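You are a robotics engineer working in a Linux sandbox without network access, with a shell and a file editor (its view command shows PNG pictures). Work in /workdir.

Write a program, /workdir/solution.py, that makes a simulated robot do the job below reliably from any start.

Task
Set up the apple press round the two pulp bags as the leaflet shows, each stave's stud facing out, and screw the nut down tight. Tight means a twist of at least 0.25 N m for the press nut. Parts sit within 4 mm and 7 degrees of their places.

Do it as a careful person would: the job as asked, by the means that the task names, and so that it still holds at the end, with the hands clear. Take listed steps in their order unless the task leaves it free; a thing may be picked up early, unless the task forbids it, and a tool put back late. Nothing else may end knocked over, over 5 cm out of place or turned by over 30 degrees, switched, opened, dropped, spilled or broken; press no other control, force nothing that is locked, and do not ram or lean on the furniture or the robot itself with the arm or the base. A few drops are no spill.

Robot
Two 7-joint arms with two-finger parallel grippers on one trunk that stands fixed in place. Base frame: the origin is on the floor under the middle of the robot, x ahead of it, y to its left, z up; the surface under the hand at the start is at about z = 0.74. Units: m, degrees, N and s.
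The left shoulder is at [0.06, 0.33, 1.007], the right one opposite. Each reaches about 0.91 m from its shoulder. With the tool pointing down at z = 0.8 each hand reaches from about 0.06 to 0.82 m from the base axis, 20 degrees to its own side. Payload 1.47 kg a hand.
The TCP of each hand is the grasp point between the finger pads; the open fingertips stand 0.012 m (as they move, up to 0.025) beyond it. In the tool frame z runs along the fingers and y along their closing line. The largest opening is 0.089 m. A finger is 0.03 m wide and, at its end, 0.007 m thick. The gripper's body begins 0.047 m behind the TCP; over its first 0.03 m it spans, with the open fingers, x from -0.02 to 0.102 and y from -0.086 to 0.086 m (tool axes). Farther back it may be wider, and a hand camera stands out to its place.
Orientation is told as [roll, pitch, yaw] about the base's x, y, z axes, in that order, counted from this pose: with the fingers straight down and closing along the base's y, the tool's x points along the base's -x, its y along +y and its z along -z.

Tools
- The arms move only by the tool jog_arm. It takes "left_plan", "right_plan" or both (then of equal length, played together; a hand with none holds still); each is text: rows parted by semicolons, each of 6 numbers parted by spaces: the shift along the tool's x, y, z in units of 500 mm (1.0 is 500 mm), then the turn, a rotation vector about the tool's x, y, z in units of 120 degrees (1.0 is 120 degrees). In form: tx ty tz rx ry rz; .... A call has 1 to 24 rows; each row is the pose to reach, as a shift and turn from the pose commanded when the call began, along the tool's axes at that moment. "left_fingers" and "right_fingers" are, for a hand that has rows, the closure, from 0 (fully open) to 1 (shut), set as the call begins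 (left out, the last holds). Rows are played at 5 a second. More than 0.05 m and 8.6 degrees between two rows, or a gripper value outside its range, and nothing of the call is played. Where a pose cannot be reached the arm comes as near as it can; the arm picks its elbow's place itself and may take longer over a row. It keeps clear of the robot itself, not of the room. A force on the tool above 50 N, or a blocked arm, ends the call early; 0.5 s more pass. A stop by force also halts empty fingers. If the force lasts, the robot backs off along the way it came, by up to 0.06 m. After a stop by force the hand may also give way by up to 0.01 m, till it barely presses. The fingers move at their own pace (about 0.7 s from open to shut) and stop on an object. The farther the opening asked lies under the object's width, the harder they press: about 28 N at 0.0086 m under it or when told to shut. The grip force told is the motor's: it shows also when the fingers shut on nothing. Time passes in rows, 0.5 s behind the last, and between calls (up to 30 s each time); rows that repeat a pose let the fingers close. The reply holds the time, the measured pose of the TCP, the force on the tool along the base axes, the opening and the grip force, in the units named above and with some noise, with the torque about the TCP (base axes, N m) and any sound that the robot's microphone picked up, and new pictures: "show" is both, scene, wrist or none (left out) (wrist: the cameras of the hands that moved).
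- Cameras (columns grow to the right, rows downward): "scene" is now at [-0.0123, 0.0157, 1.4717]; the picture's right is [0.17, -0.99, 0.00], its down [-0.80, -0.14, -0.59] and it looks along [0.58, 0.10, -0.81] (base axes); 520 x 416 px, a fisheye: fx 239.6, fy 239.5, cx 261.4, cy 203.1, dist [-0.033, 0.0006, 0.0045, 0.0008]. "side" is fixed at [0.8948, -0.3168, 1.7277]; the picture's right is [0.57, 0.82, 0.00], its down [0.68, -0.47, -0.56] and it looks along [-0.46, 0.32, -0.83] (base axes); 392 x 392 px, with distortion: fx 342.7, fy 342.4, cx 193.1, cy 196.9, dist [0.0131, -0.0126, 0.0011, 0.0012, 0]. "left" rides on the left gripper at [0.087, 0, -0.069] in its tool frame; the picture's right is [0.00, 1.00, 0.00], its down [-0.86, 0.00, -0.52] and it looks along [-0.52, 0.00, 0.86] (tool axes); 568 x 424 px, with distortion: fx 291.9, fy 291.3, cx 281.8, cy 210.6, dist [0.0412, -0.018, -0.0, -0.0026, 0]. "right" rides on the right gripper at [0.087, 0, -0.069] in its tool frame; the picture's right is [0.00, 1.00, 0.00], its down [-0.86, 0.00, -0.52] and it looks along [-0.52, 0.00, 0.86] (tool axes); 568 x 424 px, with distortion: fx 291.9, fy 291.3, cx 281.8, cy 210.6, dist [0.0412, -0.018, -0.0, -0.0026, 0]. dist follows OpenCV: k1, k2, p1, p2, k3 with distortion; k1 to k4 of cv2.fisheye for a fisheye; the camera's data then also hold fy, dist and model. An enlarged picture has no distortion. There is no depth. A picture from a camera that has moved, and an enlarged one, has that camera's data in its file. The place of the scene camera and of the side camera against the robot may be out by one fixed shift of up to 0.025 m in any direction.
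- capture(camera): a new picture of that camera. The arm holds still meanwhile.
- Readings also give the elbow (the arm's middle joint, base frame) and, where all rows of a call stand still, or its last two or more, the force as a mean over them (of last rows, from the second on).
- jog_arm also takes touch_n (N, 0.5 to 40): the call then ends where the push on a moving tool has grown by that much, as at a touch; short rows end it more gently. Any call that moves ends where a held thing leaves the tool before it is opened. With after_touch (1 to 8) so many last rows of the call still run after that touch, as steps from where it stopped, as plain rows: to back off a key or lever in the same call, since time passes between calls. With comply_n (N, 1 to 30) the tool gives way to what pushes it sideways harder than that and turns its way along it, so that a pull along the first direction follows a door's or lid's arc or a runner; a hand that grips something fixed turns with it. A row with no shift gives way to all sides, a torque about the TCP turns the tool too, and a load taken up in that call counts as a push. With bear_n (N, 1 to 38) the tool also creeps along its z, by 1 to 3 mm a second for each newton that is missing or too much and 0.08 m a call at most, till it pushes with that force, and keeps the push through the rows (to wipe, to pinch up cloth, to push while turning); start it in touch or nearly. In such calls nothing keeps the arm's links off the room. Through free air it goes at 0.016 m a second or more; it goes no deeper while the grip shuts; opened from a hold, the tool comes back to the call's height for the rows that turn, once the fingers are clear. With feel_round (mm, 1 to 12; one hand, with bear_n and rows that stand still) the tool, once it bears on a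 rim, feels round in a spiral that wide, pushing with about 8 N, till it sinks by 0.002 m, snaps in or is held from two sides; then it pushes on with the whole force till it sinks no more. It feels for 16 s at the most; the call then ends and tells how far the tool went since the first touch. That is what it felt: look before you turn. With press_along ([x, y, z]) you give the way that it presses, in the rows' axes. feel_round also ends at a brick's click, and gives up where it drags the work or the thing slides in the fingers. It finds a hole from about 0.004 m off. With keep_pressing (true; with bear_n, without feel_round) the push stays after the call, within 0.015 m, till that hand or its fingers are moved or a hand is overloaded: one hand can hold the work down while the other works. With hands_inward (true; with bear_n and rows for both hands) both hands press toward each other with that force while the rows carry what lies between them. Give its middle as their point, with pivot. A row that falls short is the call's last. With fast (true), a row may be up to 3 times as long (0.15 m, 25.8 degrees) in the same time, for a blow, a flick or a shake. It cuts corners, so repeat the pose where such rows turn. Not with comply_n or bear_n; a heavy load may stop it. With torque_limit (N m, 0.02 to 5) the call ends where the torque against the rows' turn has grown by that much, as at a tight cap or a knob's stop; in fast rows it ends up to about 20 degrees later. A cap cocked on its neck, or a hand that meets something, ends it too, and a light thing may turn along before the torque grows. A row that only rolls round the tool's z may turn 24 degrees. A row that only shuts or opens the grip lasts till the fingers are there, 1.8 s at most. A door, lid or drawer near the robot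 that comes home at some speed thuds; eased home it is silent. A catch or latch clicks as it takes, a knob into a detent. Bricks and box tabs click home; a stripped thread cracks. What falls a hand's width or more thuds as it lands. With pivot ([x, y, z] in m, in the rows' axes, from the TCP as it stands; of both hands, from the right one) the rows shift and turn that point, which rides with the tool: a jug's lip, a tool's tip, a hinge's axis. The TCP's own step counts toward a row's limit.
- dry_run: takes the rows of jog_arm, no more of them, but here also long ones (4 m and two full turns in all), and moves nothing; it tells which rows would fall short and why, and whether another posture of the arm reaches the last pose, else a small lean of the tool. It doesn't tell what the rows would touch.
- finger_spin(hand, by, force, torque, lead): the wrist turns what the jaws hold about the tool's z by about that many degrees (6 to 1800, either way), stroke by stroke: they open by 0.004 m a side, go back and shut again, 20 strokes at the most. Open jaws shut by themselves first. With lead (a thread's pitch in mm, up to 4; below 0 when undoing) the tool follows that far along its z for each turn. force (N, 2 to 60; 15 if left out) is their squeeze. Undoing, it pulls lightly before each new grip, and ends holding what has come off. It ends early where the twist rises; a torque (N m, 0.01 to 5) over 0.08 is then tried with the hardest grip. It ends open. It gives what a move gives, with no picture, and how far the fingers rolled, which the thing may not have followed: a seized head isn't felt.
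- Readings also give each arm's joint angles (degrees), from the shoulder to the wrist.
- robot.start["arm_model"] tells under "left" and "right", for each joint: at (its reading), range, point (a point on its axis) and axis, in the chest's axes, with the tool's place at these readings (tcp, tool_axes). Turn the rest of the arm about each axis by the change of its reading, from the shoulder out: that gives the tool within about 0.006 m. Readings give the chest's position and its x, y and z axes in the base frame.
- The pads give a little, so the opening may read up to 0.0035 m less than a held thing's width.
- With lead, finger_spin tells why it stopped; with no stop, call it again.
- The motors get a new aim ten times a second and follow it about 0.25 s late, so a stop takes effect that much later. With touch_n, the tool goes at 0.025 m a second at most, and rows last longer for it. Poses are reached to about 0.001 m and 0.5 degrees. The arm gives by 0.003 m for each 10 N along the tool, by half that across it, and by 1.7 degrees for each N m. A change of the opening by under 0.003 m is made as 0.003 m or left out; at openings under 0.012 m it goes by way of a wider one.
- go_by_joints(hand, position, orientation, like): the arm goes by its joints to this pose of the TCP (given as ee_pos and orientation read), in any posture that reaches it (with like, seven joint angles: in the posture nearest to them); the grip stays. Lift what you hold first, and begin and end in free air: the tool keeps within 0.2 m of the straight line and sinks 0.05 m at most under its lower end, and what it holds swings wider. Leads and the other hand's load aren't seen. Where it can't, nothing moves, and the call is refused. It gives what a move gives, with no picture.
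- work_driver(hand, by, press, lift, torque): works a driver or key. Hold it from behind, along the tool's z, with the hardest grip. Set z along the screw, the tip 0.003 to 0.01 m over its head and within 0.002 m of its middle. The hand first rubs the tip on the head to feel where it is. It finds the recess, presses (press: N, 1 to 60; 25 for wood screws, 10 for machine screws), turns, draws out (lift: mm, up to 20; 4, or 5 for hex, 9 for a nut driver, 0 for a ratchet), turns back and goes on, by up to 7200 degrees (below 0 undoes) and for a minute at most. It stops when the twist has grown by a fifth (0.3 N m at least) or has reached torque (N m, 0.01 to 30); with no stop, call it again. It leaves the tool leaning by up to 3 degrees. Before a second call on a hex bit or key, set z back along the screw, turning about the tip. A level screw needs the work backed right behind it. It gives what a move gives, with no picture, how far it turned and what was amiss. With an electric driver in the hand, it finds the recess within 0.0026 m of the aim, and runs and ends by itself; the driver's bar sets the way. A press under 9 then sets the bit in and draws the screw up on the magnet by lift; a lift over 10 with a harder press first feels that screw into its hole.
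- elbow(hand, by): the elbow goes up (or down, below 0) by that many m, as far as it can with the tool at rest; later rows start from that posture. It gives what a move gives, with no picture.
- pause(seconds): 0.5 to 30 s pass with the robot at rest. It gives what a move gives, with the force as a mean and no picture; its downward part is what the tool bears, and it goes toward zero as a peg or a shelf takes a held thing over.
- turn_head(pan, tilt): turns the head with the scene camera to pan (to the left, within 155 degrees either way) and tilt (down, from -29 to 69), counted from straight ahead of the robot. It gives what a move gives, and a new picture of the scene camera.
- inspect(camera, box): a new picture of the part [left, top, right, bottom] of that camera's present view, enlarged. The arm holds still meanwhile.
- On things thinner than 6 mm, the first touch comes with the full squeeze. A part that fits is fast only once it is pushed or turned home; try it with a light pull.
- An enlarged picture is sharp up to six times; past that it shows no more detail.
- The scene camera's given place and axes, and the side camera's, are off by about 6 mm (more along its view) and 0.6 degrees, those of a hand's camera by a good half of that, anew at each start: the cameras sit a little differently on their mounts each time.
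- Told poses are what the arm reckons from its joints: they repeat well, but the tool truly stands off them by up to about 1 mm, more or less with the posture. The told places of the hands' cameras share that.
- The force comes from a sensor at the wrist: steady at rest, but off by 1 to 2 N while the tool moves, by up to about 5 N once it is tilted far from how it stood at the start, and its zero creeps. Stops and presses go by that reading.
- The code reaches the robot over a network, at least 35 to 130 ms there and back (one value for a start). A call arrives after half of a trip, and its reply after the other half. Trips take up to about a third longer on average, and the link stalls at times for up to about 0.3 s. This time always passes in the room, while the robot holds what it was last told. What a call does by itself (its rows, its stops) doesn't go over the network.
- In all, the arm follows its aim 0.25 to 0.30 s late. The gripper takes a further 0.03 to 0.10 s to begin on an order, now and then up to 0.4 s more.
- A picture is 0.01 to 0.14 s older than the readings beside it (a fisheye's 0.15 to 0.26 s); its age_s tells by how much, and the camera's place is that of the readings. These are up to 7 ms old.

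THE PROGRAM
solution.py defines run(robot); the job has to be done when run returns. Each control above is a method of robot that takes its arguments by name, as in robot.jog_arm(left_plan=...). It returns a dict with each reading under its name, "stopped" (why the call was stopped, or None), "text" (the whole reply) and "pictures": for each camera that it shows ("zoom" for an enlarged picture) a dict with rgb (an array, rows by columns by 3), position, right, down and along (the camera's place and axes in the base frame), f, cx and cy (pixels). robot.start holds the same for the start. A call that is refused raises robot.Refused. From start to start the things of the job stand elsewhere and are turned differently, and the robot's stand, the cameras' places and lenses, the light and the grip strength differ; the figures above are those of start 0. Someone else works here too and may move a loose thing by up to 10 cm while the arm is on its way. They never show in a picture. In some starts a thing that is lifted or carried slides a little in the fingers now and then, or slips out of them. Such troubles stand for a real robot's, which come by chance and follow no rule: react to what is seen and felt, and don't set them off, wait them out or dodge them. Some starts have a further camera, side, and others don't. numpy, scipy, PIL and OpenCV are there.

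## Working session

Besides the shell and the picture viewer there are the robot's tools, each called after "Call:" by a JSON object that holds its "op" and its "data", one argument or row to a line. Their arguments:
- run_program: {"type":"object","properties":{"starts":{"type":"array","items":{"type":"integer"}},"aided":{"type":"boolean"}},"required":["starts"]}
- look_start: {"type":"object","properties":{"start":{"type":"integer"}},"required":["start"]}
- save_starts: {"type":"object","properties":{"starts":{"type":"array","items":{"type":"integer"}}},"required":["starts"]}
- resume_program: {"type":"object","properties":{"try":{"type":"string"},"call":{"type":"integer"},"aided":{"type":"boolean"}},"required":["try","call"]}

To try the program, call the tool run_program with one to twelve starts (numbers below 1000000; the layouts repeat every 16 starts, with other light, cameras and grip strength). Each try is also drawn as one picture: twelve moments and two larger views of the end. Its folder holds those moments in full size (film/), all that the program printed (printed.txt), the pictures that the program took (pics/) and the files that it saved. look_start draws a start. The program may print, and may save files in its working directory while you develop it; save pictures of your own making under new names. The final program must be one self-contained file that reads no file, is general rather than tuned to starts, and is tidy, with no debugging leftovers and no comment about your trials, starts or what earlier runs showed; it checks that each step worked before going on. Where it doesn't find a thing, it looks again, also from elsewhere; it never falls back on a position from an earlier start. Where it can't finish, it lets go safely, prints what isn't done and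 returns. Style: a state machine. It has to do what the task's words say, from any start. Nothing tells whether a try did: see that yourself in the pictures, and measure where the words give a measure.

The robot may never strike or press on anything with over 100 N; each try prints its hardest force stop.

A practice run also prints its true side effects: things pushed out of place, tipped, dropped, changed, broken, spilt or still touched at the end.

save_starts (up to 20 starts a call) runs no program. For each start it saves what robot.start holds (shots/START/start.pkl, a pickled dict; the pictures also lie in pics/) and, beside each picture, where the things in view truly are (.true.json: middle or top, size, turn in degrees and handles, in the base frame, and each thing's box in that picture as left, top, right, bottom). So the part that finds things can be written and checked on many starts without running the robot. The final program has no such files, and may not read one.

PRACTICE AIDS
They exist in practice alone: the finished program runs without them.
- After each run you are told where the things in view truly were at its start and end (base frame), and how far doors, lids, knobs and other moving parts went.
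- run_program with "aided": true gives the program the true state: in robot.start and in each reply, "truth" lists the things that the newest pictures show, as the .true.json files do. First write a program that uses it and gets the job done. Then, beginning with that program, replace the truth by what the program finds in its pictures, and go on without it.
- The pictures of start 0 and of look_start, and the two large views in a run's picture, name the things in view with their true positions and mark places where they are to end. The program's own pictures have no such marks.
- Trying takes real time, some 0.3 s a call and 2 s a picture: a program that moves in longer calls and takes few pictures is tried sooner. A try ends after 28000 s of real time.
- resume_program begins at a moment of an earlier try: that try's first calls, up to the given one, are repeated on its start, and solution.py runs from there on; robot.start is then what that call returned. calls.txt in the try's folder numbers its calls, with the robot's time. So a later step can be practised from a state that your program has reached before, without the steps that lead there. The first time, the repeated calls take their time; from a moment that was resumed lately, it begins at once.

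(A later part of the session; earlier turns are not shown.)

```bash
cd /workdir; cat src/b_models.py src/c_views.py
```

```text
def turned(points, degrees):
    """Points turned about the z axis."""
    n = points.shape[1]
    return points @ turn(Z, degrees)[:n, :n].T


def segment(flat, depth, half_chord, corners=11):
    """Outline of the piece of a disc that lies beyond x = flat."""
    radius = (half_chord ** 2 + depth ** 2) / (2 * depth)
    a = np.linspace(-1, 1, corners) * np.arcsin(half_chord / radius)
    return radius * np.column_stack([np.cos(a), np.sin(a)]) + [flat + depth - radius, 0]


def rounded(x, y, radius):
    """Outline of a rectangle with round corners."""
    quarter = circle(radius, 12)[:4] + [x - radius, y - radius]
    return np.vstack([quarter, quarter[::-1] * [-1, 1], -quarter, quarter[::-1] * [1, -1]])


def joined(*lists):
    return [item for items in lists for item in items]


def plain(*pieces, also=(), step=4.0):
    """A shape that shows all the edges of its pieces."""
    return Shape(pieces, joined(*map(hull_edges, pieces), also), step)


# The press stands on the table with its spout towards -x. The other parts have z up as they are
# to sit on it, and the spindle as their z axis; a stave has its stud towards x and z.
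SOCKET_ANGLES = 18 + 36 * np.arange(10)
SOCKET_RADIUS, SOCKET_MOUTH, PRESS_FLOOR, SPINDLE_TOP = 62 * MM, 52 * MM, 36 * MM, 208 * MM
STAVE_HALF, STUD = 56 * MM, np.array([8, 0, 26]) * MM


def press_shape():
    corner = 1 / np.cos(np.radians(18))
    edges = joined(
        *[rim_edges(turned(rectangle(56.7, 67.4, -15.3, 15.3), a), 52, hole=True) for a in SOCKET_ANGLES],
        rim_edges(circle(71.2 * corner, 10), 52), rim_edges(circle(53.3 * corner, 10), 52, hole=True),
        rim_edges(circle(102.3, 48), 54), rim_edges(circle(98.1, 48), 54, hole=True),
        list(rim_edges(rectangle(-48, 48, -6, 6), 44))[::2], rim_edges(circle(4.1, 12), 208))
    spindle = np.vstack([prism(circle(7, 12), 30, 203), level(circle(4.1, 12), 208)])
    feet = [prism(circle(12, 6) + spot, 0, 30) for spot in rectangle(-57, 57, -57, 57)]
    return Shape([spindle, prism(circle(102, 24), 29, 36), box(-127, -100, -15, 15, 30, 47), *feet,
                  *ring(99, 102.3, 36, 54, 24), *ring(53.3 * corner, 71.2 * corner, 36, 52, 10)], edges)


def stave_shape():
    board = np.vstack([box(-5, 5, -15, 15, -53, 53), box(-3.5, 3.5, -13.5, 13.5, -56, 56)])
    stud = prism(circle(3.5, 8), 5, 11)[:, [2, 0, 1]] + [0, 0, 26]
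    return Shape([board, stud], hull_edges(board), 3), Solids([board])


def hoop_shape():
    ears = [box(-9, 9, 73, 100.5, 2, 13), box(-9, 9, -100.5, -73, 2, 13)]
    edges = joined(rim_edges(circle(73.6, 96), 15.1), rim_edges(circle(70, 96), 15.1, hole=True),
                   [(a, b, -n, -m) for a, b, n, m in rim_edges(circle(73.6, 96), 0, hole=True)],
                   [(a, b, -n, -m) for a, b, n, m in rim_edges(circle(70.6, 96), 0)], *map(hull_edges, ears))
    return Shape(ring(70.6, 73.6, 0, 15.1, 24) + ears, edges)


def tray_shape():
    outer, inner = rounded(83, 70, 16), rounded(79, 66, 12)
    wall = [prism(np.array([inner[k - 1], outer[k - 1], outer[k], inner[k]]), 0, 13.5) for k in range(16)]
    return Shape([prism(outer, 0, 4), *wall], rim_edges(rounded(81, 68, 16), 13.5))


def leaflet_shape():
    """A sheet that leans back on its stand."""
    sheet = np.array([(0, -211, 4), (0, 211, 4), (152, 211, 275), (152, -211, 275)])
    edges = [(a, b, unit([-271, 0, 152]), unit((a + b) / 2 - sheet.mean(0)))
             for a, b in zip(sheet, np.roll(sheet, -1, 0))]
    return Shape([np.vstack([sheet, level(rectangle(0, 190, -211, 211), 0)])], edges, 8)


PRESS, (STAVE, BOARD), HOOP, TRAY = press_shape(), stave_shape(), hoop_shape(), tray_shape()
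SPOUT = plain(box(-126, -112, -12, 12, 32, 44))
BAG = plain(np.vstack([prism(segment(11, 37, 46.5), 0, 80), level(segment(11, 39, 49.5), 40)]))
PLATE = plain(prism(segment(9, 45, 53.2), 0, 12), box(19, 41, -34, 34, 12, 42), step=3)
BRIDGE = plain(box(-20, 20, -50, 50, 0, 24), also=rim_edges(circle(8, 16), 24, hole=True), step=3)
WASHER = plain(prism(circle(18, 32), 0, 10), also=rim_edges(circle(7.6, 16), 10, hole=True))
NUT = plain(prism(circle(15, 24), 0, 20.5), box(-5, 5, 13, 29, 5, 25), box(-5, 5, -29, -13, 5, 25),
            also=rim_edges(circle(7.4, 16), 20.5, hole=True), step=3)
RACK = plain(box(-14, 14, -125, 125, 8, 28), box(-24, 24, -125, 125, 0, 8), also=joined(
    *[rim_edges(rectangle(-5.5, 5.5, y - 19, y + 19), 28, hole=True) for y in range(-96, 97, 48)]))
LEAFLET = leaflet_shape()


# ---------------------------------------------------------------- the gripper, in the tool frame

FULL_OPENING = 88.9 * MM


def fingertip(opening):
    """How far the fingertips stand beyond the TCP; the fingers swing on links."""
    return np.sqrt((55 * MM) ** 2 - (opening / 2 - 9 * MM) ** 2) - 30 * MM


def finger_pieces(millimetres):
    y, tip = millimetres / 2, fingertip(millimetres * MM) / MM
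    bend = [np.interp(millimetres, (0, 17, 41, 89), at) for at in ((54, 62, 71, 87), (-39, -41, -46, -66))]
    links = np.array([(y + 14, tip - 40), bend, (50, bend[1] - 20), (12, -50), (y + 2, tip - 39)])
    one = [box(-15, 15, y, y + 6.7, tip - 39, tip), box(-9, 9, y + 6, y + 14, tip - 45, tip - 9),
           prism(links, -9, 9)[:, [2, 0, 1]]]
    return one + [piece * [1, -1, 1] for piece in one]


@functools.cache
def fingers(millimetres):
    return Solids(finger_pieces(millimetres))


@functools.cache
def gripper(millimetres):
    body = np.vstack([box(-20, 24, -52, 52, -60, -47), box(-37, 37, -45, 45, -150, -140)])
    camera = np.vstack([box(75, 110, -13, 13, -100, -65), box(30, 40, -6, 6, -128, -115)])
    return Solids(finger_pieces(millimetres) + [body, camera, box(-55, -25, -17, 17, -120, -80),
                                                prism(circle(52, 8), -290, -150)])


def whole_mm(length):
    return int(round(length / MM))


def fingertip_shape():
    """The open fingertips' outline as the hand's own camera sees it."""
    ends = [((-15.1, 44.9, -22), (-15.1, 44.9, 7)), ((-11, 44.9, 11), (11, 44.9, 11)),
            ((15.3, 47.4, 10.2), (15.3, 51.1, 10.2)), ((15.3, 52.15, -2), (15.3, 52.15, 7.2))]
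    edges = [(*np.multiply(pair, [1, side, 1]), X, Z) for pair in ends for side in (1, -1)]
    return Shape(finger_pieces(89), edges, 2.5)


FINGERTIPS = fingertip_shape()


# ---------------------------------------------------------------- pictures and edge fitting

class Camera:
    """A hand camera: where it sits on the tool, and how it shows colours."""

    def __init__(self, picture, tool):
        axes = np.column_stack([picture['right'], picture['down'], picture['along']])
        self.mount = self.told = inverse(tool) @ pose(Rotation.from_matrix(axes).as_matrix(), picture['position'])
        self.f, self.centre = picture['f'], np.array([picture['cx'], picture['cy']])
        self.size = np.array(picture['rgb'].shape[1::-1])
        self.table_tone = None

    def learn_colours(self, views):
        self.table_tone = table_tone(views)
        colours.cache_clear()

    def aimed(self, eye, target, yaw, above=6):
        """Tool pose that shows the target a little above the picture's middle, turned by yaw."""
        along, up = unit(np.subtract(target, eye)), turn(Z, yaw)[:3, 1] + 0.01 * Z
        return frame(eye, np.cross(along, up), along) @ turn(X, -above) @ inverse(self.mount)

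    def window(self, tool, target, radius):
        """The part of the picture that holds a ball round the target."""
        x = place(inverse(tool @ self.mount), target)
        half = np.clip(radius / x[2] * self.f / self.size[1], 1 / 12, 1 / 2) * self.size
        middle = np.clip(x[:2] / x[2] * self.f + self.centre, half, self.size - half)
        return np.concatenate([middle - half, middle + half]).round().astype(int).tolist()


class View:
    """One picture without distortion, with the state of the hand that took it."""

    def __init__(self, picture, camera, tool, opening):
        self.camera, self.tool, self.opening = camera, tool, opening
        self.f, self.centre = picture['f'], np.array([picture['cx'], picture['cy']])
        self.rgb = picture['rgb']
        self.size = np.array(self.rgb.shape[1::-1])
        self.lens = np.array([[self.f, 0, self.centre[0]], [0, self.f, self.centre[1]], [0, 0, 1]])
        if 'dist' in picture:
            given = self.lens.copy()
            given[1, 1] = picture['fy']
            maps = cv2.initUndistortRectifyMap(given, np.asarray(picture['dist']), None, self.lens,
                                               self.size.tolist(), cv2.CV_32FC1)
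            self.rgb = cv2.remap(self.rgb, *maps, cv2.INTER_CUBIC, borderMode=cv2.BORDER_REPLICATE)

    def smooth(self):
        return cv2.GaussianBlur(self.rgb.astype(np.float32), (0, 0), 0.6)

    @property
    def pose(self):
        return self.tool @ self.camera.mount

    def project(self, points):
        """Pixels and depths of points in the base frame."""
        q = place(inverse(self.pose), points)
        return q[..., :2] / np.maximum(q[..., 2:], 1e-3) * self.f + self.centre, q[..., 2]

    def frames(self, points, border):
        pixels, depth = self.project(points)
        return (depth > 0.02) & (pixels > border).all(-1) & (pixels < self.size - 1 - border).all(-1)

    def shows(self, points, border=3, blockers=()):
        """Which points are in the picture, and not behind the own fingers or a blocker."""
        seen, eye = self.frames(points, border), self.pose[:3, 3]
        for solids, T in [(fingers(whole_mm(self.opening)), self.tool), *blockers]:
            rays, to_middle = unit(points - eye), place(T, solids.middle) - eye
            near = seen & (np.linalg.norm(np.cross(rays, to_middle), axis=-1) < solids.radius)
            if near.any():
                seen[near] = ~solids.hides(place(inverse(T), eye), place(inverse(T), points[near]))
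        return seen


def sample(image, pixels):
    pixels = pixels.astype(np.float32)
    return cv2.remap(image, pixels[..., 0], pixels[..., 1], cv2.INTER_LINEAR,
                     borderMode=cv2.BORDER_REPLICATE)


def find_edges(view, pixels, along, reach):
    """For each pixel, the offset across `along` to the best edge within reach, and its contrast."""
    step = max(0.5, reach / 10)
    offsets = step * np.arange(-np.ceil(reach / step) - 2, np.ceil(reach / step) + 3)
    across = along[:, ::-1] * [-1, 1]
    line = pixels[:, None] + offsets[:, None] * across[:, None]
    colour = sum(sample(view.smooth, line + s * along[:, None]) for s in (-1.5, 0, 1.5)) / 3
    change = colour[:, 2:] - colour[:, :-2]
    grey = change.mean(2, keepdims=True)
    slope = np.sqrt(grey[..., 0] ** 2 + 3 * ((change - grey) ** 2).sum(2))
    slope /= colour.mean((1, 2))[:, None] + 25
    before, peak, after = slope[:, :-2], slope[:, 1:-1], slope[:, 2:]
    offsets = offsets[2:-2]
    merit = np.sqrt(peak) * (peak >= before) * (peak > after) * np.exp(-0.8 * (offsets / reach) ** 2)
    i, k = np.arange(len(pixels)), merit.argmax(1)
    bend = np.minimum(before[i, k] - 2 * peak[i, k] + after[i, k], -1e-9)
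    offset = offsets[k] + step * np.clip((before[i, k] - after[i, k]) / (2 * bend), -0.5, 0.5)
    return offset, peak[i, k] * (merit[i, k] > 0)


def visible_edges(shape, T, view, blockers):
    """Which of the shape's edge points a view should show."""
    eye = place(inverse(T), view.pose[:3, 3])
    sight = unit(eye - shape.points)
    one, other = (sight * shape.normals).sum(1), (sight * shape.others).sum(1)
    seen = (np.maximum(one, other) > 0.12) & (shape.sharp | (np.minimum(one, other) < 0.15))
    seen &= abs((sight * shape.tangents).sum(1)) < 0.93
    if seen.any():
        seen[seen] = ~shape.hides(eye, shape.points[seen])
        seen[seen] = view.shows(place(T, shape.points[seen]), 5, blockers)
    return seen


class Match:
    """How the edges in one view lie against a shape's edges, as weighted linear equations.

    `rows @ x = gaps` asks for the twist x of the shape, in its own frame, that closes the gaps.
    """

    def __init__(self, shape, T, view, reach, seen):
        points, tangents = shape.points[seen], shape.tangents[seen]
        pixels, depth = view.project(place(T, points))
        along = unit(view.project(place(T, points + 0.1 * MM * tangents))[0] - pixels)
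        pixel = np.median(depth) / view.f
        reach = max(reach, 1.5 * pixel)
        offset, contrast = find_edges(view, pixels, along, reach / pixel)
        across = along[:, ::-1] * [-1, 1]
        slant = (across * (pixels - view.centre)).sum(1) / view.f
        normal = np.column_stack([across, -slant]) @ (inverse(T) @ view.pose)[:3, :3].T
        self.rows = np.hstack([normal, np.cross(points, normal)])
        self.gaps, self.directions = offset * depth / view.f, abs(tangents).argmax(1)
        clear = np.clip((contrast - 0.02) / 0.06, 0, 1)
        self.scale = max(0.5 * pixel, 0.3 * reach)
        self.trust = clear / (1.5 * pixel + 0.4 * MM) ** 2
        self.agreement = clear * np.exp(-0.5 * (self.gaps / (0.6 * pixel + 0.3 * MM)) ** 2)


def solve_matches(matches, maps, spread, towards):
    """Robust least squares for unknowns x with a prior; `maps` give each match's twist from x."""
    rows = np.vstack([m.rows @ A for m, A in zip(matches, maps)])
    gaps, trust = (np.concatenate([getattr(m, k) for m in matches]) for k in ('gaps', 'trust'))
    scale = np.concatenate([np.full(len(m.gaps), m.scale) for m in matches])
    prior, x = spread ** -2.0, np.zeros(len(spread))
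    for widen in (2.0, 1.4, 1.0, 1.0):
        weight = trust / (1 + ((rows @ x - gaps) / (widen * scale)) ** 2) ** 2
        information = rows.T @ (rows * weight[:, None]) + np.diag(prior)
        x = np.linalg.solve(information, rows.T @ (weight * gaps) + prior * towards)
    return x


def spread(x, y, z, about_x, about_y, about_z):
    """How far a pose may be out along and about its own axes (millimetres, degrees)."""
    return np.concatenate([np.array([x, y, z]) * MM, np.radians([about_x, about_y, about_z])]) + 1e-6


class Fit:
    """A shape's pose fitted to the edges in some views.

    `due` counts the edge points to be seen along each of the shape's axes, and `found` those that were.
    `cover` is for the share of the shape that has the right colour. The `allowed` spread is along the
    shape's own axes, or else along the bench's. Each view may be shifted by some `play`, as its arm stands off.
    """

    def __init__(self, shape, guess, views, allowed, reaches=(4, 2.5, 1.5, 1), blockers=(), play=0.5, own=True):
        self.pose, self.cover, self.found, self.due = guess, 0.0, np.zeros(3), np.zeros(3)
        slips, axes = np.zeros((len(views), 3)), adjoint(np.eye(4) if own else pose(guess[:3, :3].T))
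        for k, reach in enumerate([*reaches, reaches[-1]]):
            if k in (0, len(reaches) - 1):
                seen = [visible_edges(shape, self.pose, view, blockers) for view in views]
            used = [i for i in range(len(views)) if seen[i].sum() > 3]
            if not used:
                return
            matches = [Match(shape, self.pose @ shift(slips[i]), views[i], reach * MM, seen[i]) for i in used]
            maps = np.tile(axes @ np.eye(6, 6 + slips.size), (len(used), 1, 1))
            for A, i in zip(maps, used):
                A[:3, 6 + 3 * i:9 + 3 * i] = np.eye(3)
            spreads = np.concatenate([allowed, np.full(slips.size, play * MM)])
            towards = np.concatenate([untwist(inverse(self.pose) @ guess) @ axes, -slips.ravel()])
            x = solve_matches(matches, maps, spreads, towards)
            self.pose = self.pose @ twist(axes @ x[:6])
            slips += x[6:].reshape(-1, 3)
        for match in matches:
            self.found += np.bincount(match.directions, match.agreement, 3)
            self.due += np.bincount(match.directions, minlength=3)

    @property
    def count(self):
        return self.due.sum()

    @property
    def quality(self):
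        return self.found.sum() / (self.count + 8)

    @property
    def merit(self):
        return self.quality + self.cover

    def convinces(self, quality):
        return self.quality > quality and self.cover > (0.2 if self.quality > quality + 0.1 else 0.4)


def favouring(fit, others, bonus):
    """The best fit, where the others have to beat the first by a bonus."""
    return max([fit, *others], key=lambda other: other.merit + bonus * (other is fit))


def adjoint(T):
    """Matrix that takes a twist in the frame T to the frame that T is given in."""
    A = np.kron(np.eye(2), T[:3, :3])
    A[:3, 3:] = np.cross(T[:3, 3], T[:3, :3].T).T
    return A


def press_fit(guess, view, blockers=()):
    """The press as one view shows it. Its edges run close together, so this starts from all round the guess."""
    fits = []
    for by in level(np.vstack([(0, 0), circle(4, 6), circle(8, 12)]), 0) * MM:
        fits.append(Fit(PRESS, shift(by) @ guess, [view], spread(2, 2, 0.5, 0.01, 0.01, 1), (2.5, 2, 1.5, 1), blockers))
        if fits[-1].quality > 0.7:
            break
    return max(fits, key=lambda fit: fit.quality)


def calibrate(press, views):
    """Fits the cameras' mounts by the open fingers, and then together with the press's pose."""
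    cameras = list(dict.fromkeys(view.camera for view in views))
    spreads = np.concatenate([spread(10, 10, 0.3, 0.02, 0.02, 5),
                              np.tile(spread(4, 4, 4, 0.4, 0.4, 0.4), len(cameras)),
                              np.tile(spread(0.5, 0.5, 0.5, 0.05, 0.05, 0.05), len(views))])
    press = guess = on_table(*press[:2, 3], heading(press))
    state = np.zeros((len(spreads) // 6, 6))
    mounts, slips = state[1:1 + len(cameras)], state[1 + len(cameras):]
    for camera in cameras:
        camera.mount = camera.told
    for step, reach in enumerate((8, 6, 4, 3, 2, 1.5, 1.5, 1, 1, 1, 1, 1)):
        if step in (5, 9):
            slips[:] = [untwist(inverse(press) @ press_fit(press, view).pose) for view in views]
        matches, maps = [], []
        for i, view in enumerate(views):
            shown = [(FINGERTIPS, view.tool, []), (PRESS, press @ twist(slips[i]), [0, 1 + len(cameras) + i])]
            for shape, T, moves in shown[:1 + (step >= 5)]:
                seen = visible_edges(shape, T, view, ()) if moves else view.frames(place(T, shape.points), 5)
                if seen.sum() > 3:
                    blocks = np.zeros((len(state), 6, 6))
                    blocks[moves], blocks[1 + cameras.index(view.camera)] = np.eye(6), -adjoint(inverse(T) @ view.pose)
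                    matches.append(Match(shape, T, view, reach * MM, seen))
                    maps.append(np.hstack(blocks))
        state += solve_matches(matches, maps, spreads, -state.ravel()).reshape(-1, 6)
        press = guess @ twist(state[0])
        for camera, change in zip(cameras, mounts):
            camera.mount = camera.told @ twist(change)
    return press, np.concatenate([m.agreement for m in matches]).mean()
```

```bash
cd /workdir; cat src/d_search.py src/e_kinds.py
```

```text
# ---------------------------------------------------------------- finding things by their colours

WOOD, PALE, RED, WHITE, GREY = np.eye(5, dtype=np.float32)
CELL = 4 * MM


def tones(rgb):
    """Redness, yellowness and lightness on a log scale."""
    red, green, blue = np.moveaxis(np.log(np.maximum(rgb, 0) + 6), -1, 0)
    return np.stack([red - green, green - blue, (red + green + blue) / 3], -1)


def table_tone(views):
    """The commonest colour on the bench as these views show it."""
    spots = np.mgrid[0.3:0.7:0.01, -0.55:0.55:0.01, TABLE:TABLE + 0.5].reshape(3, -1).T
    found = np.vstack([tones(sample(v.smooth, v.project(spots[v.shows(spots)])[0][None])[0]) for v in views])
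    tone = np.median(found, 0)
    for within in (0.12, 0.08):
        tone = np.median(found[np.linalg.norm((found - tone)[:, :2], axis=1) < within], 0)
    return tone.astype(np.float32)


def silhouette(view, solids, T, grow):
    mask = np.zeros(view.size[::-1], np.uint8)
    for piece in solids.pieces:
        corners, depth = view.project(place(T, piece))
        if (depth > 0.01).any():
            cv2.fillConvexPoly(mask, cv2.convexHull(corners[depth > 0.01].round().astype(np.int32)), 1)
    return cv2.dilate(mask, np.ones((2 * grow + 1,) * 2)) > 0


@functools.lru_cache(20)
def colours(view):
    """How much each pixel looks like each colour."""
    def ramp(x, start, end):
        return np.clip((x - start) / (end - start), 0, 1)
    red, yellow, light = np.moveaxis(tones(view.smooth) - view.camera.table_tone, -1, 0)
    wood = ramp(yellow, 0.06, 0.16) * ramp(red - 0.45 * yellow, -0.16, -0.09) * ramp(red - yellow, 0.2, 0.05)
    pale = ramp(light, 0.1, 0.4) * ramp(red, 0.0, -0.07) * ramp(yellow - red, 0.02, 0.08)
    white = ramp(light, -0.3, 0.0) * ramp(red + yellow, -0.08, -0.16)
    grey = ramp(red + yellow, -0.08, -0.22) * ramp(light, 0.2, 0.0)
    return np.dstack([wood, pale, ramp(red - yellow, 0.15, 0.4), white, grey])


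def unexplained(view, colour, known):
    """A colour's share in each pixel and that pixel's weight, leaving out the fingers and known parts.

    Grey counts in thin lines only.
    """
    maps = colours(view)
    share, weight = maps @ colour, np.float32(~silhouette(view, fingers(whole_mm(view.opening)), view.tool, 4))
    if colour is GREY:
        share = cv2.morphologyEx(share, cv2.MORPH_TOPHAT, np.ones((int(view.f / 12),) * 2))
    for part in known:
        mask = silhouette(view, *part.body, 1)
        weight[mask] *= np.clip(1 - maps[mask] @ (part.kind.colour > 0), 0, 1)
    return np.dstack([share * weight, weight])


def coverage(shape, T, colour, views, blockers, alike=()):
    """The share of a shape that has its colour just inside its edges, and not from alike bodies behind it."""
    points, found = place(T, shape.points - 2 * MM * unit(shape.normals + shape.others)), []
    for view in views:
        seen = points[view.shows(points, 3, blockers)]
        columns, rows = view.project(seen)[0].round().astype(int).T
        own = view.shows(2 * seen - view.pose[:3, 3], 3, alike)
        found += list(colours(view)[rows, columns] @ colour * own)
    return sum(found) / (len(found) + 1)


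class Rest:
    """A way for a shape to lie over the origin, and the turns to try it in.

    The part of the shape that tells it best lies higher than `above` and at an x under `before`.
    """

    def __init__(self, shape, span, step, tipped=np.eye(4), height=0.0, above=0.0, before=1.0):
        middle, lowest = place(tipped, shape.middle), place(tipped, shape.corners)[:, 2].min()
        self.shape, self.pose = shape, shift(-middle[0], -middle[1], height - lowest) @ tipped
        self.yaws, self.above, self.before = np.arange(0, span, step) - span // 2, above, before

    def probes(self):
        """Some points inside the shape, and some a little outside that it seldom covers from above."""
        points = self.shape.scatter(20000, 8 * MM)
        points = points[(place(self.pose, points)[:, 2] > self.above) & (points[:, 0] < self.before)]
        distance = self.shape.distance(points)
        inside, outside = points[distance < -0.5 * MM], points[(distance > 3 * MM) & (distance < 8 * MM)][:600]
        eyes = place(inverse(self.pose), level(circle(0.25, 8, 22), 0.45))
        covered = np.mean([self.shape.hides(eye, 2 * outside - eye) for eye in eyes], 0)
        return place(self.pose, inside[:48]), place(self.pose, outside[covered < 0.55][:64])


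class Space:
    """A grid over a part of the bench that tells in what share of the views each cell has a colour."""

    def __init__(self, views, low, high, colour, known):
        self.low = np.array([*low, TABLE])
        self.size = np.ceil(np.subtract(high, low) / CELL).astype(int)
        self.maps = [(view, unexplained(view, colour, known)) for view in views]
        self.layers = {}

    def layer(self, k):
        if k not in self.layers:
            grid = np.array([[0, CELL, self.low[0]], [CELL, 0, self.low[1]], [0, 0, TABLE + k * CELL], [0, 0, 1]])
            total = sum(cv2.warpPerspective(maps, view.lens @ inverse(view.pose)[:3] @ grid, self.size[::-1].tolist(),
                                            flags=cv2.INTER_LINEAR | cv2.WARP_INVERSE_MAP) for view, maps in self.maps)
            self.layers[k] = total[..., 0] / (total[..., 1] + 0.5)
        return self.layers[k]

    def likeness(self, inside, outside):
        """For each place on the bench, how full of the colour the inside probes are and how free the others."""
        edge = int(abs(np.vstack([inside, outside])).max() / CELL) + 2
        shares = np.zeros((2, *self.size + 2 * edge), np.float32)
        for share, points in zip(shares, (inside, outside)):
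            for i, j, k in np.round(points / CELL).astype(int):
                share[edge - i:, edge - j:][:self.size[0], :self.size[1]] += self.layer(k)
            share /= len(points)
        return (shares[0] ** 2 * (1 - shares[1]))[edge:-edge, edge:-edge]

    def guesses(self, rests):
        """The likeliest places for a shape in turn, each as a list of poses with the best first."""
        stances = [turn(Z, yaw) @ rest.pose for rest in rests for yaw in rest.yaws]
        maps = np.array([self.likeness(*(turned(points, yaw) for points in rest.probes))
                         for rest in rests for yaw in rest.yaws])
        best = maps.max(0)
        peaks = np.argwhere((best == ndimage.maximum_filter(best, 5)) & (best > 0.05))
        for peak in sorted(peaks, key=lambda peak: -best[tuple(peak)]):
            corner = np.maximum(peak - 2, 0)
            near = maps[:, corner[0]:peak[0] + 3, corner[1]:peak[1] + 3]
            poses = []
            for k in np.argsort(-near.max((1, 2)))[:12]:
                cell = corner + np.unravel_index(near[k].argmax(), near[k].shape)
                poses.append(shift(self.low + [*cell * CELL, 0]) @ stances[k])
            yield poses


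def best_views(views, point, count):
    """The views that show a point largest and nearest to their middle."""
    def merit(view):
        x = place(inverse(view.pose), point)
        return view.f * x[2] / (x @ x)
    return sorted((view for view in views if view.shows(point[None])[0]), key=merit, reverse=True)[:count]


# ---------------------------------------------------------------- the kinds of things

class Grasp:
    """A way to hold a part, from where the fingertips' middle goes (millimetres, in the part's frame).

    The fingers may stop short of that by up to `short`; `cost` tells how much other grasps are preferred.
    As they shut, they turn the part by `roll` about its z axis.
    """

    def __init__(self, tip, closing, way, width, short, cost, roll):
        self.width, self.short, self.cost, self.roll = width * MM, short * MM, cost, turn(Z, roll)
        self.pose = self.roll @ frame(np.multiply(tip, MM), closing, way) @ shift(0, 0, -fingertip(self.width))


def grasps(tip, closing, way, width, lean=0, short=0, cost=0.0, roll=0):
    """A grasp that leans about its closing line, with the hand either way round."""
    way = turn(closing, lean)[:3, :3] @ way
    return [Grasp(tip, side * closing, way, width, short, cost + abs(lean) / 60, roll) for side in (1, -1)]


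def stave_grasps():
    """By the faces at the top end, as a stave is set in; the same at the bottom end; and all other ways."""
    setting, reverse = (
        joined(*[grasps((0, side * aside, end * (56 - depth)), X, -end * Z, 10, side * end * lean,
                        cost=abs(lean - 21) / 40)
                 for side in (1, -1) for lean, depth, aside in ((21, 18, 4), (28, 17, 6), (16, 16, 0), (36, 11, 6))])
        for end in (1, -1))
    for grasp in setting + reverse:
        seen_end_on = inverse(grasp.pose)[0, 3] < 0
        grasp.cost += 1.2 * seen_end_on
    flat = joined(*[grasps((face * (6.5 - abs(lean) / 5), 0, z), Y, face * X, 30, lean, 6, abs(z + 4) / 25)
                    for face in (1, -1) for z in (-4, 4, -12, 12, -22, 22, -34, 34, -46, 46)
                    for lean in (0, 14, -14, 28, -28) if abs(z) < 40 or face * lean * z <= 0])
    on_edge = joined(*[grasps((0, edge * 8, z), X, edge * Y, 10, lean, 6, 0.3)
                       for edge in (1, -1) for z in (-4, -22, -40) for lean in (0, 25, -25)])
    steep = joined(*[grasps((0, 0, z), Y, face * X, 30, lean, 0, 0.2 + abs(z + 8) / 25)
                     for face in (1, -1) for z in (-8, -24, -40, 30) for lean in (45, -45, 65, -65)])
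    askew = joined(*[grasps((face * (4 - abs(lean) / 5), 0, z), Y, face * X, 30, lean, 3, 1 + abs(z + 4) / 25, roll)
                     for face in (1, -1) for z in (-4, 14, -22, 36, -40) for lean in (0, 14, -14) for roll in (14, -14)])
    return setting, reverse, flat + on_edge + steep + askew


def bag_grasps():
    return joined(*[grasps((30, side * aside, 56), X, -Z, 38, -side * lean, cost=(aside - 24) / 10)
                    for side in (1, -1) for aside in (24, 26) for lean in (10, 22)])


def hoop_grasps():
    return joined(*[grasps((0, side * 91, 1.5 + abs(lean) / 4), X, -Z, 18, lean, 2)
                    for side in (1, -1) for lean in (0, 15, -15)])


def plate_grasps():
    return joined(*[grasps((x, 0, z), Y, -Z, 68, lean, cost=cost) for x, z, lean, cost in (
        (19, 27, 12, 0), (19, 30, 0, 0.3), (16, 30, 12, 0.4), (17, 31, 24, 0.4), (17, 33, -12, 0.8))])


def bridge_grasps():
    return joined(*[grasps((0, y, 7 + abs(lean) / 5), X, -Z, 40, lean, 6, abs(y) / 30)
                    for y in (0, 20, -20, 36, -36) for lean in (0, 20, -20)])


def washer_grasps():
    return joined(*[grasps((0, 0, 1.3), turn(Z, a)[:3, 0], -Z, 36, short=2) for a in range(0, 180, 20)])


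def nut_grasps():
    return grasps((0, 0, 4), X, -Z, 30, short=6) + grasps((0, 0, 6), Y, -Z, 58, short=4, cost=1.0)


def turns(step, span=360):
    return [turn(Z, a) for a in range(0, span, step)]


class Kind:
    """What all parts of one kind have in common.

    `rests` are the ways they may lie, `sure` is the quality of a fit that leaves no doubt, and
    `lookalikes` are small changes of pose that a fit may have missed. `seats` lists their places on the
    press, each in all its turns. A part is lined up at `entry` from its seat, in its own frame, and then
    goes straight down, held by one of the `setting` grasps. `slack` is the room to leave at each open
    finger, and `stances` are the ways to put a part down. A part that stops less than `leeway` over its
    seat slips in by itself, and the fingers need no room for the last `drop` of the way.
    """

    def __init__(self, name, shape, count, colour, rests, sure=0.6, lookalikes=(), seats=(), entry=(0, 0, 0),
                 setting=(), other=(), slack=(4.5, 3, 2), stances=(np.eye(4),), leeway=4, drop=0):
        self.name, self.shape, self.count, self.colour, self.rests = name, shape, count, colour, rests
        self.sure, self.lookalikes, self.seats, self.entry = sure, lookalikes, seats, np.multiply(entry, MM)
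        self.setting, self.grasps, self.slack = setting, [*setting, *other], np.multiply(slack, MM)
        self.stances, self.leeway, self.drop = stances, leeway * MM, drop * MM


def seats_at(height, *groups):
    return [[raised(T, height * MM) for T in group] for group in groups]


STAVE_RESTS = [Rest(BOARD, 180, 7.5, turn(Y, 90), height * MM) for height in (3, 16)] + [
    Rest(BOARD, 360, 7.5 if slope < 40 else 15, turn(Y, 90 - slope), 2 * MM) for slope in (10, 20, 32, 48, 70)] + [
    Rest(BOARD, 180, 15), Rest(BOARD, 180, 7.5, turn(X, 90))]
STAVE_ROLLS = [shift(x * MM, 0, 0) for x in (-9, 9)] + [turn(Z, a) for a in (-25, 25, 90)]
STAVE_TWINS = [np.eye(4), turn(X, 180), turn(Y, 180), turn(Z, 180)]
STAVE_TOPS, STAVE_BOTTOMS, STAVE_SIDES = stave_grasps()
HALVES = [turn(Z, 90)], [turn(Z, -90)]

BASES = Kind('press base', PRESS, 1, RED, (), lookalikes=turns(6, 36))
LEAFLETS = Kind('leaflet', LEAFLET, 1, WHITE, [Rest(LEAFLET, 90, 2, before=30 * MM)], 0.55,
                [shift(x * MM, y * MM, 0) for x in (-10, 0, 10) for y in (-45, -30, -15, 0, 15, 30, 45)])
RACKS = Kind('rack', RACK, 2, PALE + 0.6 * WOOD, [Rest(RACK, 180, 4, above=20 * MM)],
             lookalikes=[shift(0, y * MM, 0) for y in (-48, -20, -10, 10, 20, 48)]
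             + [shift(x * MM, 0, 0) for x in (-16, -8, 8, 16)])
TRAYS = Kind('tray', TRAY, 1, WHITE, [Rest(TRAY, 180, 6, above=6 * MM)], 0.58,
             [turn(Z, 90)] + [shift(*by * MM, 0) for by in circle(10, 6)])
BAGS = Kind('bag', BAG, 2, PALE + 0.8 * WOOD, [Rest(BAG, 360, 8, height=2 * MM, above=68 * MM)], 0.5,
            [shift(x * MM, 0, 0) @ T for x in (-8, 8) for T in turns(360)] + [shift(0.058, 0, 0) @ turn(Z, 180)],
            seats_at(36, *HALVES), (12, 0, 26), bag_grasps(), slack=(6, 4))
STAVES = Kind('stave', STAVE, 10, WOOD, STAVE_RESTS, 0.62,
              [shift(0, 0, z * MM) for z in (-18, -9, 9, 18)],
              seats_at(92, *[[turn(Z, a) @ shift(SOCKET_RADIUS, 0, 0)] for a in SOCKET_ANGLES]), (22, 0, 28),
              STAVE_TOPS, STAVE_BOTTOMS + STAVE_SIDES, stances=[turn(Y, a) for a in range(0, 360, 90)], leeway=11)
HOOPS = Kind('hoop', HOOP, 1, GREY, [Rest(HOOP, 180, 6)], 0.55, turns(10, 180), seats_at(123, turns(180)),
             (0, 0, 45), hoop_grasps(), leeway=8)
PLATES = Kind('half plate', PLATE, 2, WOOD, [Rest(PLATE, 360, 10)], 0.6, [shift(0.06, 0, 0) @ turn(Z, 180)],
              seats_at(116, *HALVES), (14, 0, 42), plate_grasps())
BRIDGES = Kind('bridge', BRIDGE, 1, PALE + 0.5 * WOOD, [Rest(BRIDGE, 180, 7.5)], 0.6, (),
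               seats_at(158, turns(180)), (0, 0, 62), bridge_grasps())
WASHERS = Kind('washer', WASHER, 1, WHITE, [Rest(WASHER, 1, 1)], 0.55, (), seats_at(182, turns(30)),
               (0, 0, 38), washer_grasps(), leeway=13, drop=6)
NUTS = Kind('nut', NUT, 1, RED, [Rest(NUT, 180, 12)], 0.55, turns(30, 180), seats_at(203, turns(30)),
            (0, 0, 17), nut_grasps())
KINDS = BASES, LEAFLETS, RACKS, BAGS, TRAYS, BRIDGES, HOOPS, WASHERS, NUTS, PLATES, STAVES

# The leaflet's steps: a kind of part, and the seats to fill with it.
STEPS = [(BAGS, (0, 1)), (STAVES, range(5)), (STAVES, range(5, 10)), (HOOPS, (0,)), (PLATES, (0, 1)),
         (BRIDGES, (0,)), (WASHERS, (0,)), (NUTS, (0,))]
```

```bash
cd /workdir; cat src/f_bench.py
```

```text
# ---------------------------------------------------------------- what is known of the bench

MARGINS = 0.12, 0.04, -0.08
NUDGES = level(np.vstack([circle(9, 6), circle(16, 6, 30)]), 0) * MM
BRASS = 0.38
STUD_PROBES = STUD + MM * np.vstack([level(circle(radius, 6), x)[:, [2, 0, 1]]
                                     for x in (-1.5, 0, 1.5, 2.5) for radius in (1, 2.4)])


class Setback(Exception):
    """A step did not work out."""


class Part:
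    """A thing on the bench, in a hand or in its seat."""

    def __init__(self, kind, T):
        self.kind, self.shape, self.pose = kind, kind.shape, T
        self.seat, self.stud_seen = None, False

    @property
    def middle(self):
        return place(self.pose, self.shape.middle)

    @property
    def body(self):
        return self.shape, self.pose


def overlaps(shape, T, others):
    """Whether a good bit of the shape would lie inside other things."""
    core = place(T, shape.core)
    return sum((other.distance(place(inverse(U), core)) < 0).sum() for other, U in others) > 0.1 * len(core)


def sunk_in(solids, T, others):
    """How deep solids would lie in the bench or in other things."""
    return -gap(solids, T, others, min(0, place(T, solids.corners)[:, 2].min() - TABLE))


def stud_mark(T, views, blockers):
    """How much like brass the spot for a stave's stud looks; not a number if it is out of sight."""
    marks = []
    for view in views:
        points = place(T, STUD_PROBES)
        points = points[view.shows(points, 3, [*blockers, (BOARD, T)])]
        if len(points) >= 12:
            red, yellow, _ = (tones(sample(view.smooth, view.project(points)[0][None])[0]) - view.camera.table_tone).T
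            marks.append(np.percentile(yellow - 1.2 * red, 60))
    return np.median(marks) if marks else np.nan


def find_stud(stave, views, blockers, resting=True):
    """Turns a stave's pose so that its stud is where the views show it, or else where it is likeliest.

    A stave that rests on its stud has that end a little higher.
    """
    twins = np.array([stave.pose @ twin for twin in STAVE_TWINS])
    marks = np.array([stud_mark(T, views, blockers) for T in twins])
    odds = 4 * twins[:, 2, 2] - twins[:, 2, 0] if resting and not stave.stud_seen else np.array([3, 0, 1, 2])
    best = np.argmax(odds + 20 * (marks > BRASS) - 20 * (marks < BRASS))
    stave.stud_seen = (marks > BRASS).sum() == 1 or (stave.stud_seen and best == 0)
    stave.pose = twins[best]


def has_slid(before, fit, view):
    """Whether a stave that is seen edge-on shows its ends or its stud elsewhere than they were taken to be."""
    foot = np.linalg.norm(place(fit.pose - before, -STAVE_HALF * Z))
    return foot > 3.5 * MM or fit.found[0] < 0.75 * fit.due[0] or stud_mark(fit.pose, [view], ()) < BRASS


class Bench:
    """The parts found so far."""

    def __init__(self):
        self.press = Part(BASES, on_table(0.5, 0, 0))
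        self.parts, self.vacated = [self.press], []

    def of(self, kind):
        return [part for part in self.parts if part.kind is kind]

    def loose(self, kind):
        return [part for part in self.of(kind) if part.seat is None]

    def seated(self, kind):
        return [part for part in self.of(kind) if part.seat is not None]

    def is_on_press(self, point):
        return np.linalg.norm((point - self.press.pose[:3, 3])[:2]) < 0.1 and point[2] > TABLE + PRESS_FLOOR

    def strays(self):
        """The parts that are on the press but not in a seat."""
        return [part for part in self.parts if part.seat is None and part.kind.grasps and self.is_on_press(part.middle)]

    def missing(self, kind):
        return kind.count - len(self.of(kind))

    def bodies(self, *spare):
        return [part.body for part in self.parts if part not in spare]

    def neighbours(self, parts):
        """The loose parts of other kinds that lie near any of these."""
        return [other for other in self.parts if other.seat is None and other.kind.grasps and other not in parts
                and gap(*other.body, [part.body for part in parts], 0.04) < 0.04]

    def move_press(self, T):
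        """Takes a new pose for the press, and for all that sits on it."""
        change, self.press.pose = T @ inverse(self.press.pose), T
        for part in self.parts:
            if part.seat is not None:
                part.pose = change @ part.pose

    def fit(self, kind, guesses, views, *spare):
        """The best fit of a resting part from any of the guesses, tried against its lookalikes.

        Height and tilt are fitted only where they are open, and from more than one view.
        """
        middle = place(guesses[0], kind.shape.middle)
        views = best_views(views, middle, 6) or views
        free = len(views) > 1 and (kind is STAVES or bool(kind.grasps) and self.is_on_press(middle))
        allowed = spread(8, 6, 6, 6, 10, 12) if free else spread(6, 6, 1, 0.3, 0.3, 8)
        lookalikes, blockers = [*kind.lookalikes, *(STAVE_ROLLS if free and kind is STAVES else ())], self.bodies(*spare)
        racks = [rack.body for rack in self.of(RACKS) if kind.grasps]

        def best(poses):
            fits = [Fit(kind.shape, T, views, allowed, (6, 4, 2.5, 1.5), blockers, own=free) for T in poses]
            for fit in fits:
                fit.cover = coverage(kind.shape, fit.pose, kind.colour, views, blockers, racks)
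                if kind.grasps and fit.quality > 0.5 * kind.sure:
                    fit.cover *= np.clip(2 - sunk_in(kind.rests[0].shape, fit.pose, blockers) / (3.5 * MM), 0, 1)
            return favouring(fits[0], fits[1:], 0.05 * (len(views) == 1))
        fit, merit = best(guesses), 0
        while lookalikes and fit.quality > 0.5 * kind.sure and fit.merit > merit + 0.05:
            fit, merit = best([fit.pose] + [fit.pose @ change for change in lookalikes]), fit.merit
        if kind is STAVES:
            fit.pose = raised(fit.pose, sunk_in(BOARD, fit.pose, ()))
        return fit

    def search(self, kind, guesses, views, effort):
        """Adds what the views show of the missing parts of a kind. More effort tries more, and asks less."""
        fits = []
        for poses in guesses:
            taken = [(kind.shape, fit.pose) for fit in fits if fit.convinces(kind.sure + MARGINS[0])]
            if len(taken) < self.missing(kind) + 1 and not overlaps(kind.shape, poses[0], taken):
                nudged = [shift(by) @ poses[0] for by in NUDGES[:6 * effort]]
                fits.append(self.fit(kind, poses[:3 + 3 * effort] + nudged, views))
        for fit in sorted(fits, key=lambda fit: -fit.merit):
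            good = fit.convinces(kind.sure + MARGINS[effort])
            if good and self.missing(kind) and not overlaps(kind.shape, fit.pose, self.bodies()):
                self.parts.append(Part(kind, fit.pose))
                if kind is STAVES:
                    find_stud(self.parts[-1], views, self.bodies(self.parts[-1]))

    def find_press(self, views):
        """Looks for the press base where it was, then all over; its sockets leave ten turns, its spout tells which."""
        before = self.press.pose
        fit = self.fit(BASES, [before], views, self.press)
        if not fit.convinces(BASES.sure):
            space = Space(views, (0.25, -0.45), (0.85, 0.45), RED, ())
            bowl, round_it = np.vstack([circle(radius, 48) for radius in (80, 95)]), circle(110, 64)
            likeness = space.likeness(level(bowl, 45) * MM, level(round_it, 50) * MM)
            spot = space.low[:2] + CELL * np.array(np.unravel_index(likeness.argmax(), likeness.shape))
            self.move_press(on_table(*spot, heading(before)))
            guesses = [on_table(*spot + by * MM, yaw) for by in (0, *circle(8, 6)) for yaw in (-12, 0, 12)]
            fit = self.fit(BASES, guesses, views, self.press)
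        if not fit.convinces(0.45):
            self.move_press(before)
            raise Setback('the press base is not in sight')
        self.move_press(max((fit.pose @ T for T in turns(36)), key=lambda T: coverage(SPOUT, T, RED, views, ())))

    def press_as_shown(self, view, hands=()):
        """The press's pose as a near view shows it; None if that shows it to have been moved."""
        fit = press_fit(self.press.pose, view, self.bodies(self.press) + list(hands))
        if fit.quality > BASES.sure:
            return fit.pose
        return self.press.pose if fit.count < 60 else None

    def is_seated(self, part, seat, views):
        """Whether the views show a part near enough to its seat."""
        fit = Fit(part.shape, seat, views, spread(3, 3, 3, 3, 3, 5), (4, 2.5, 1.5, 1), self.bodies(part))
        return (fit.quality > part.kind.sure - 0.1 and apart(fit.pose, seat)[1] < 5.5
                and np.linalg.norm(place(fit.pose, part.shape.middle) - place(seat, part.shape.middle)) < 3.5 * MM)

    def lean(self, stave, views):
        """How far the top of a seated stave stands out beyond its place."""
        foot = shift(0, 0, -STAVE_HALF)
        fits = [Fit(STAVE, stave.pose @ foot @ turn(Y, angle) @ inverse(foot), views, spread(1, 1, 0.5, 0.5, 1, 1),
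                    (2.5, 1.5, 1), self.bodies(stave)) for angle in (0, -3, -5, 3, 5)]
        return place(inverse(stave.pose) @ favouring(fits[0], fits[1:], 0.08).pose, STAVE_HALF * Z)[0]

    def refit(self, part, views, margin):
        """Measures a resting part again; tells whether it is still about where it was."""
        fit = self.fit(part.kind, [part.pose], views, part)
        if not fit.convinces(part.kind.sure + margin):
            return False
        part.pose = fit.pose
        if part.kind is STAVES:
            find_stud(part, views, self.bodies(part))
        return True

    def survey(self, views, low, high):
        """Measures the loose things that the views show again, and searches an area for those that are missing.

        Things that don't fit beyond doubt are searched for anew. What is only in the way is never forgotten.
        """
        def is_shown(part):
            outline = place(part.pose, part.shape.points[::5])
            return sum(view.shows(outline, 20, self.bodies(part)).mean() > 0.5 for view in views) >= 2
        doubtful = [part for part in self.parts if part.seat is None and part.kind is not BASES
                    and is_shown(part) and not self.refit(part, views, MARGINS[0])]
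        self.parts = [part for part in self.parts if part not in doubtful]
        for effort, kind in itertools.product(range(len(MARGINS)), KINDS):
            if self.missing(kind):
                likely = Space(views, low, high, kind.colour, self.parts).guesses(kind.rests)
                guesses = [[part.pose] for part in doubtful if part.kind is kind]
                guesses += itertools.islice(likely, 2 * self.missing(kind) + 2 + 4 * effort)
                self.search(kind, guesses, views, effort)
        for part in doubtful:
            if not part.kind.grasps and self.missing(part.kind) and not overlaps(*part.body, self.bodies()):
                self.parts.append(part)

    def spans(self, spots):
        """Which spots lie among the things that stand on the bench, and so on its top."""
        hull = ConvexHull([part.middle[:2] for part in self.parts] + self.vacated).equations
        return (spots @ hull[:, :2].T + hull[:, 2]).max(-1) < 0
```

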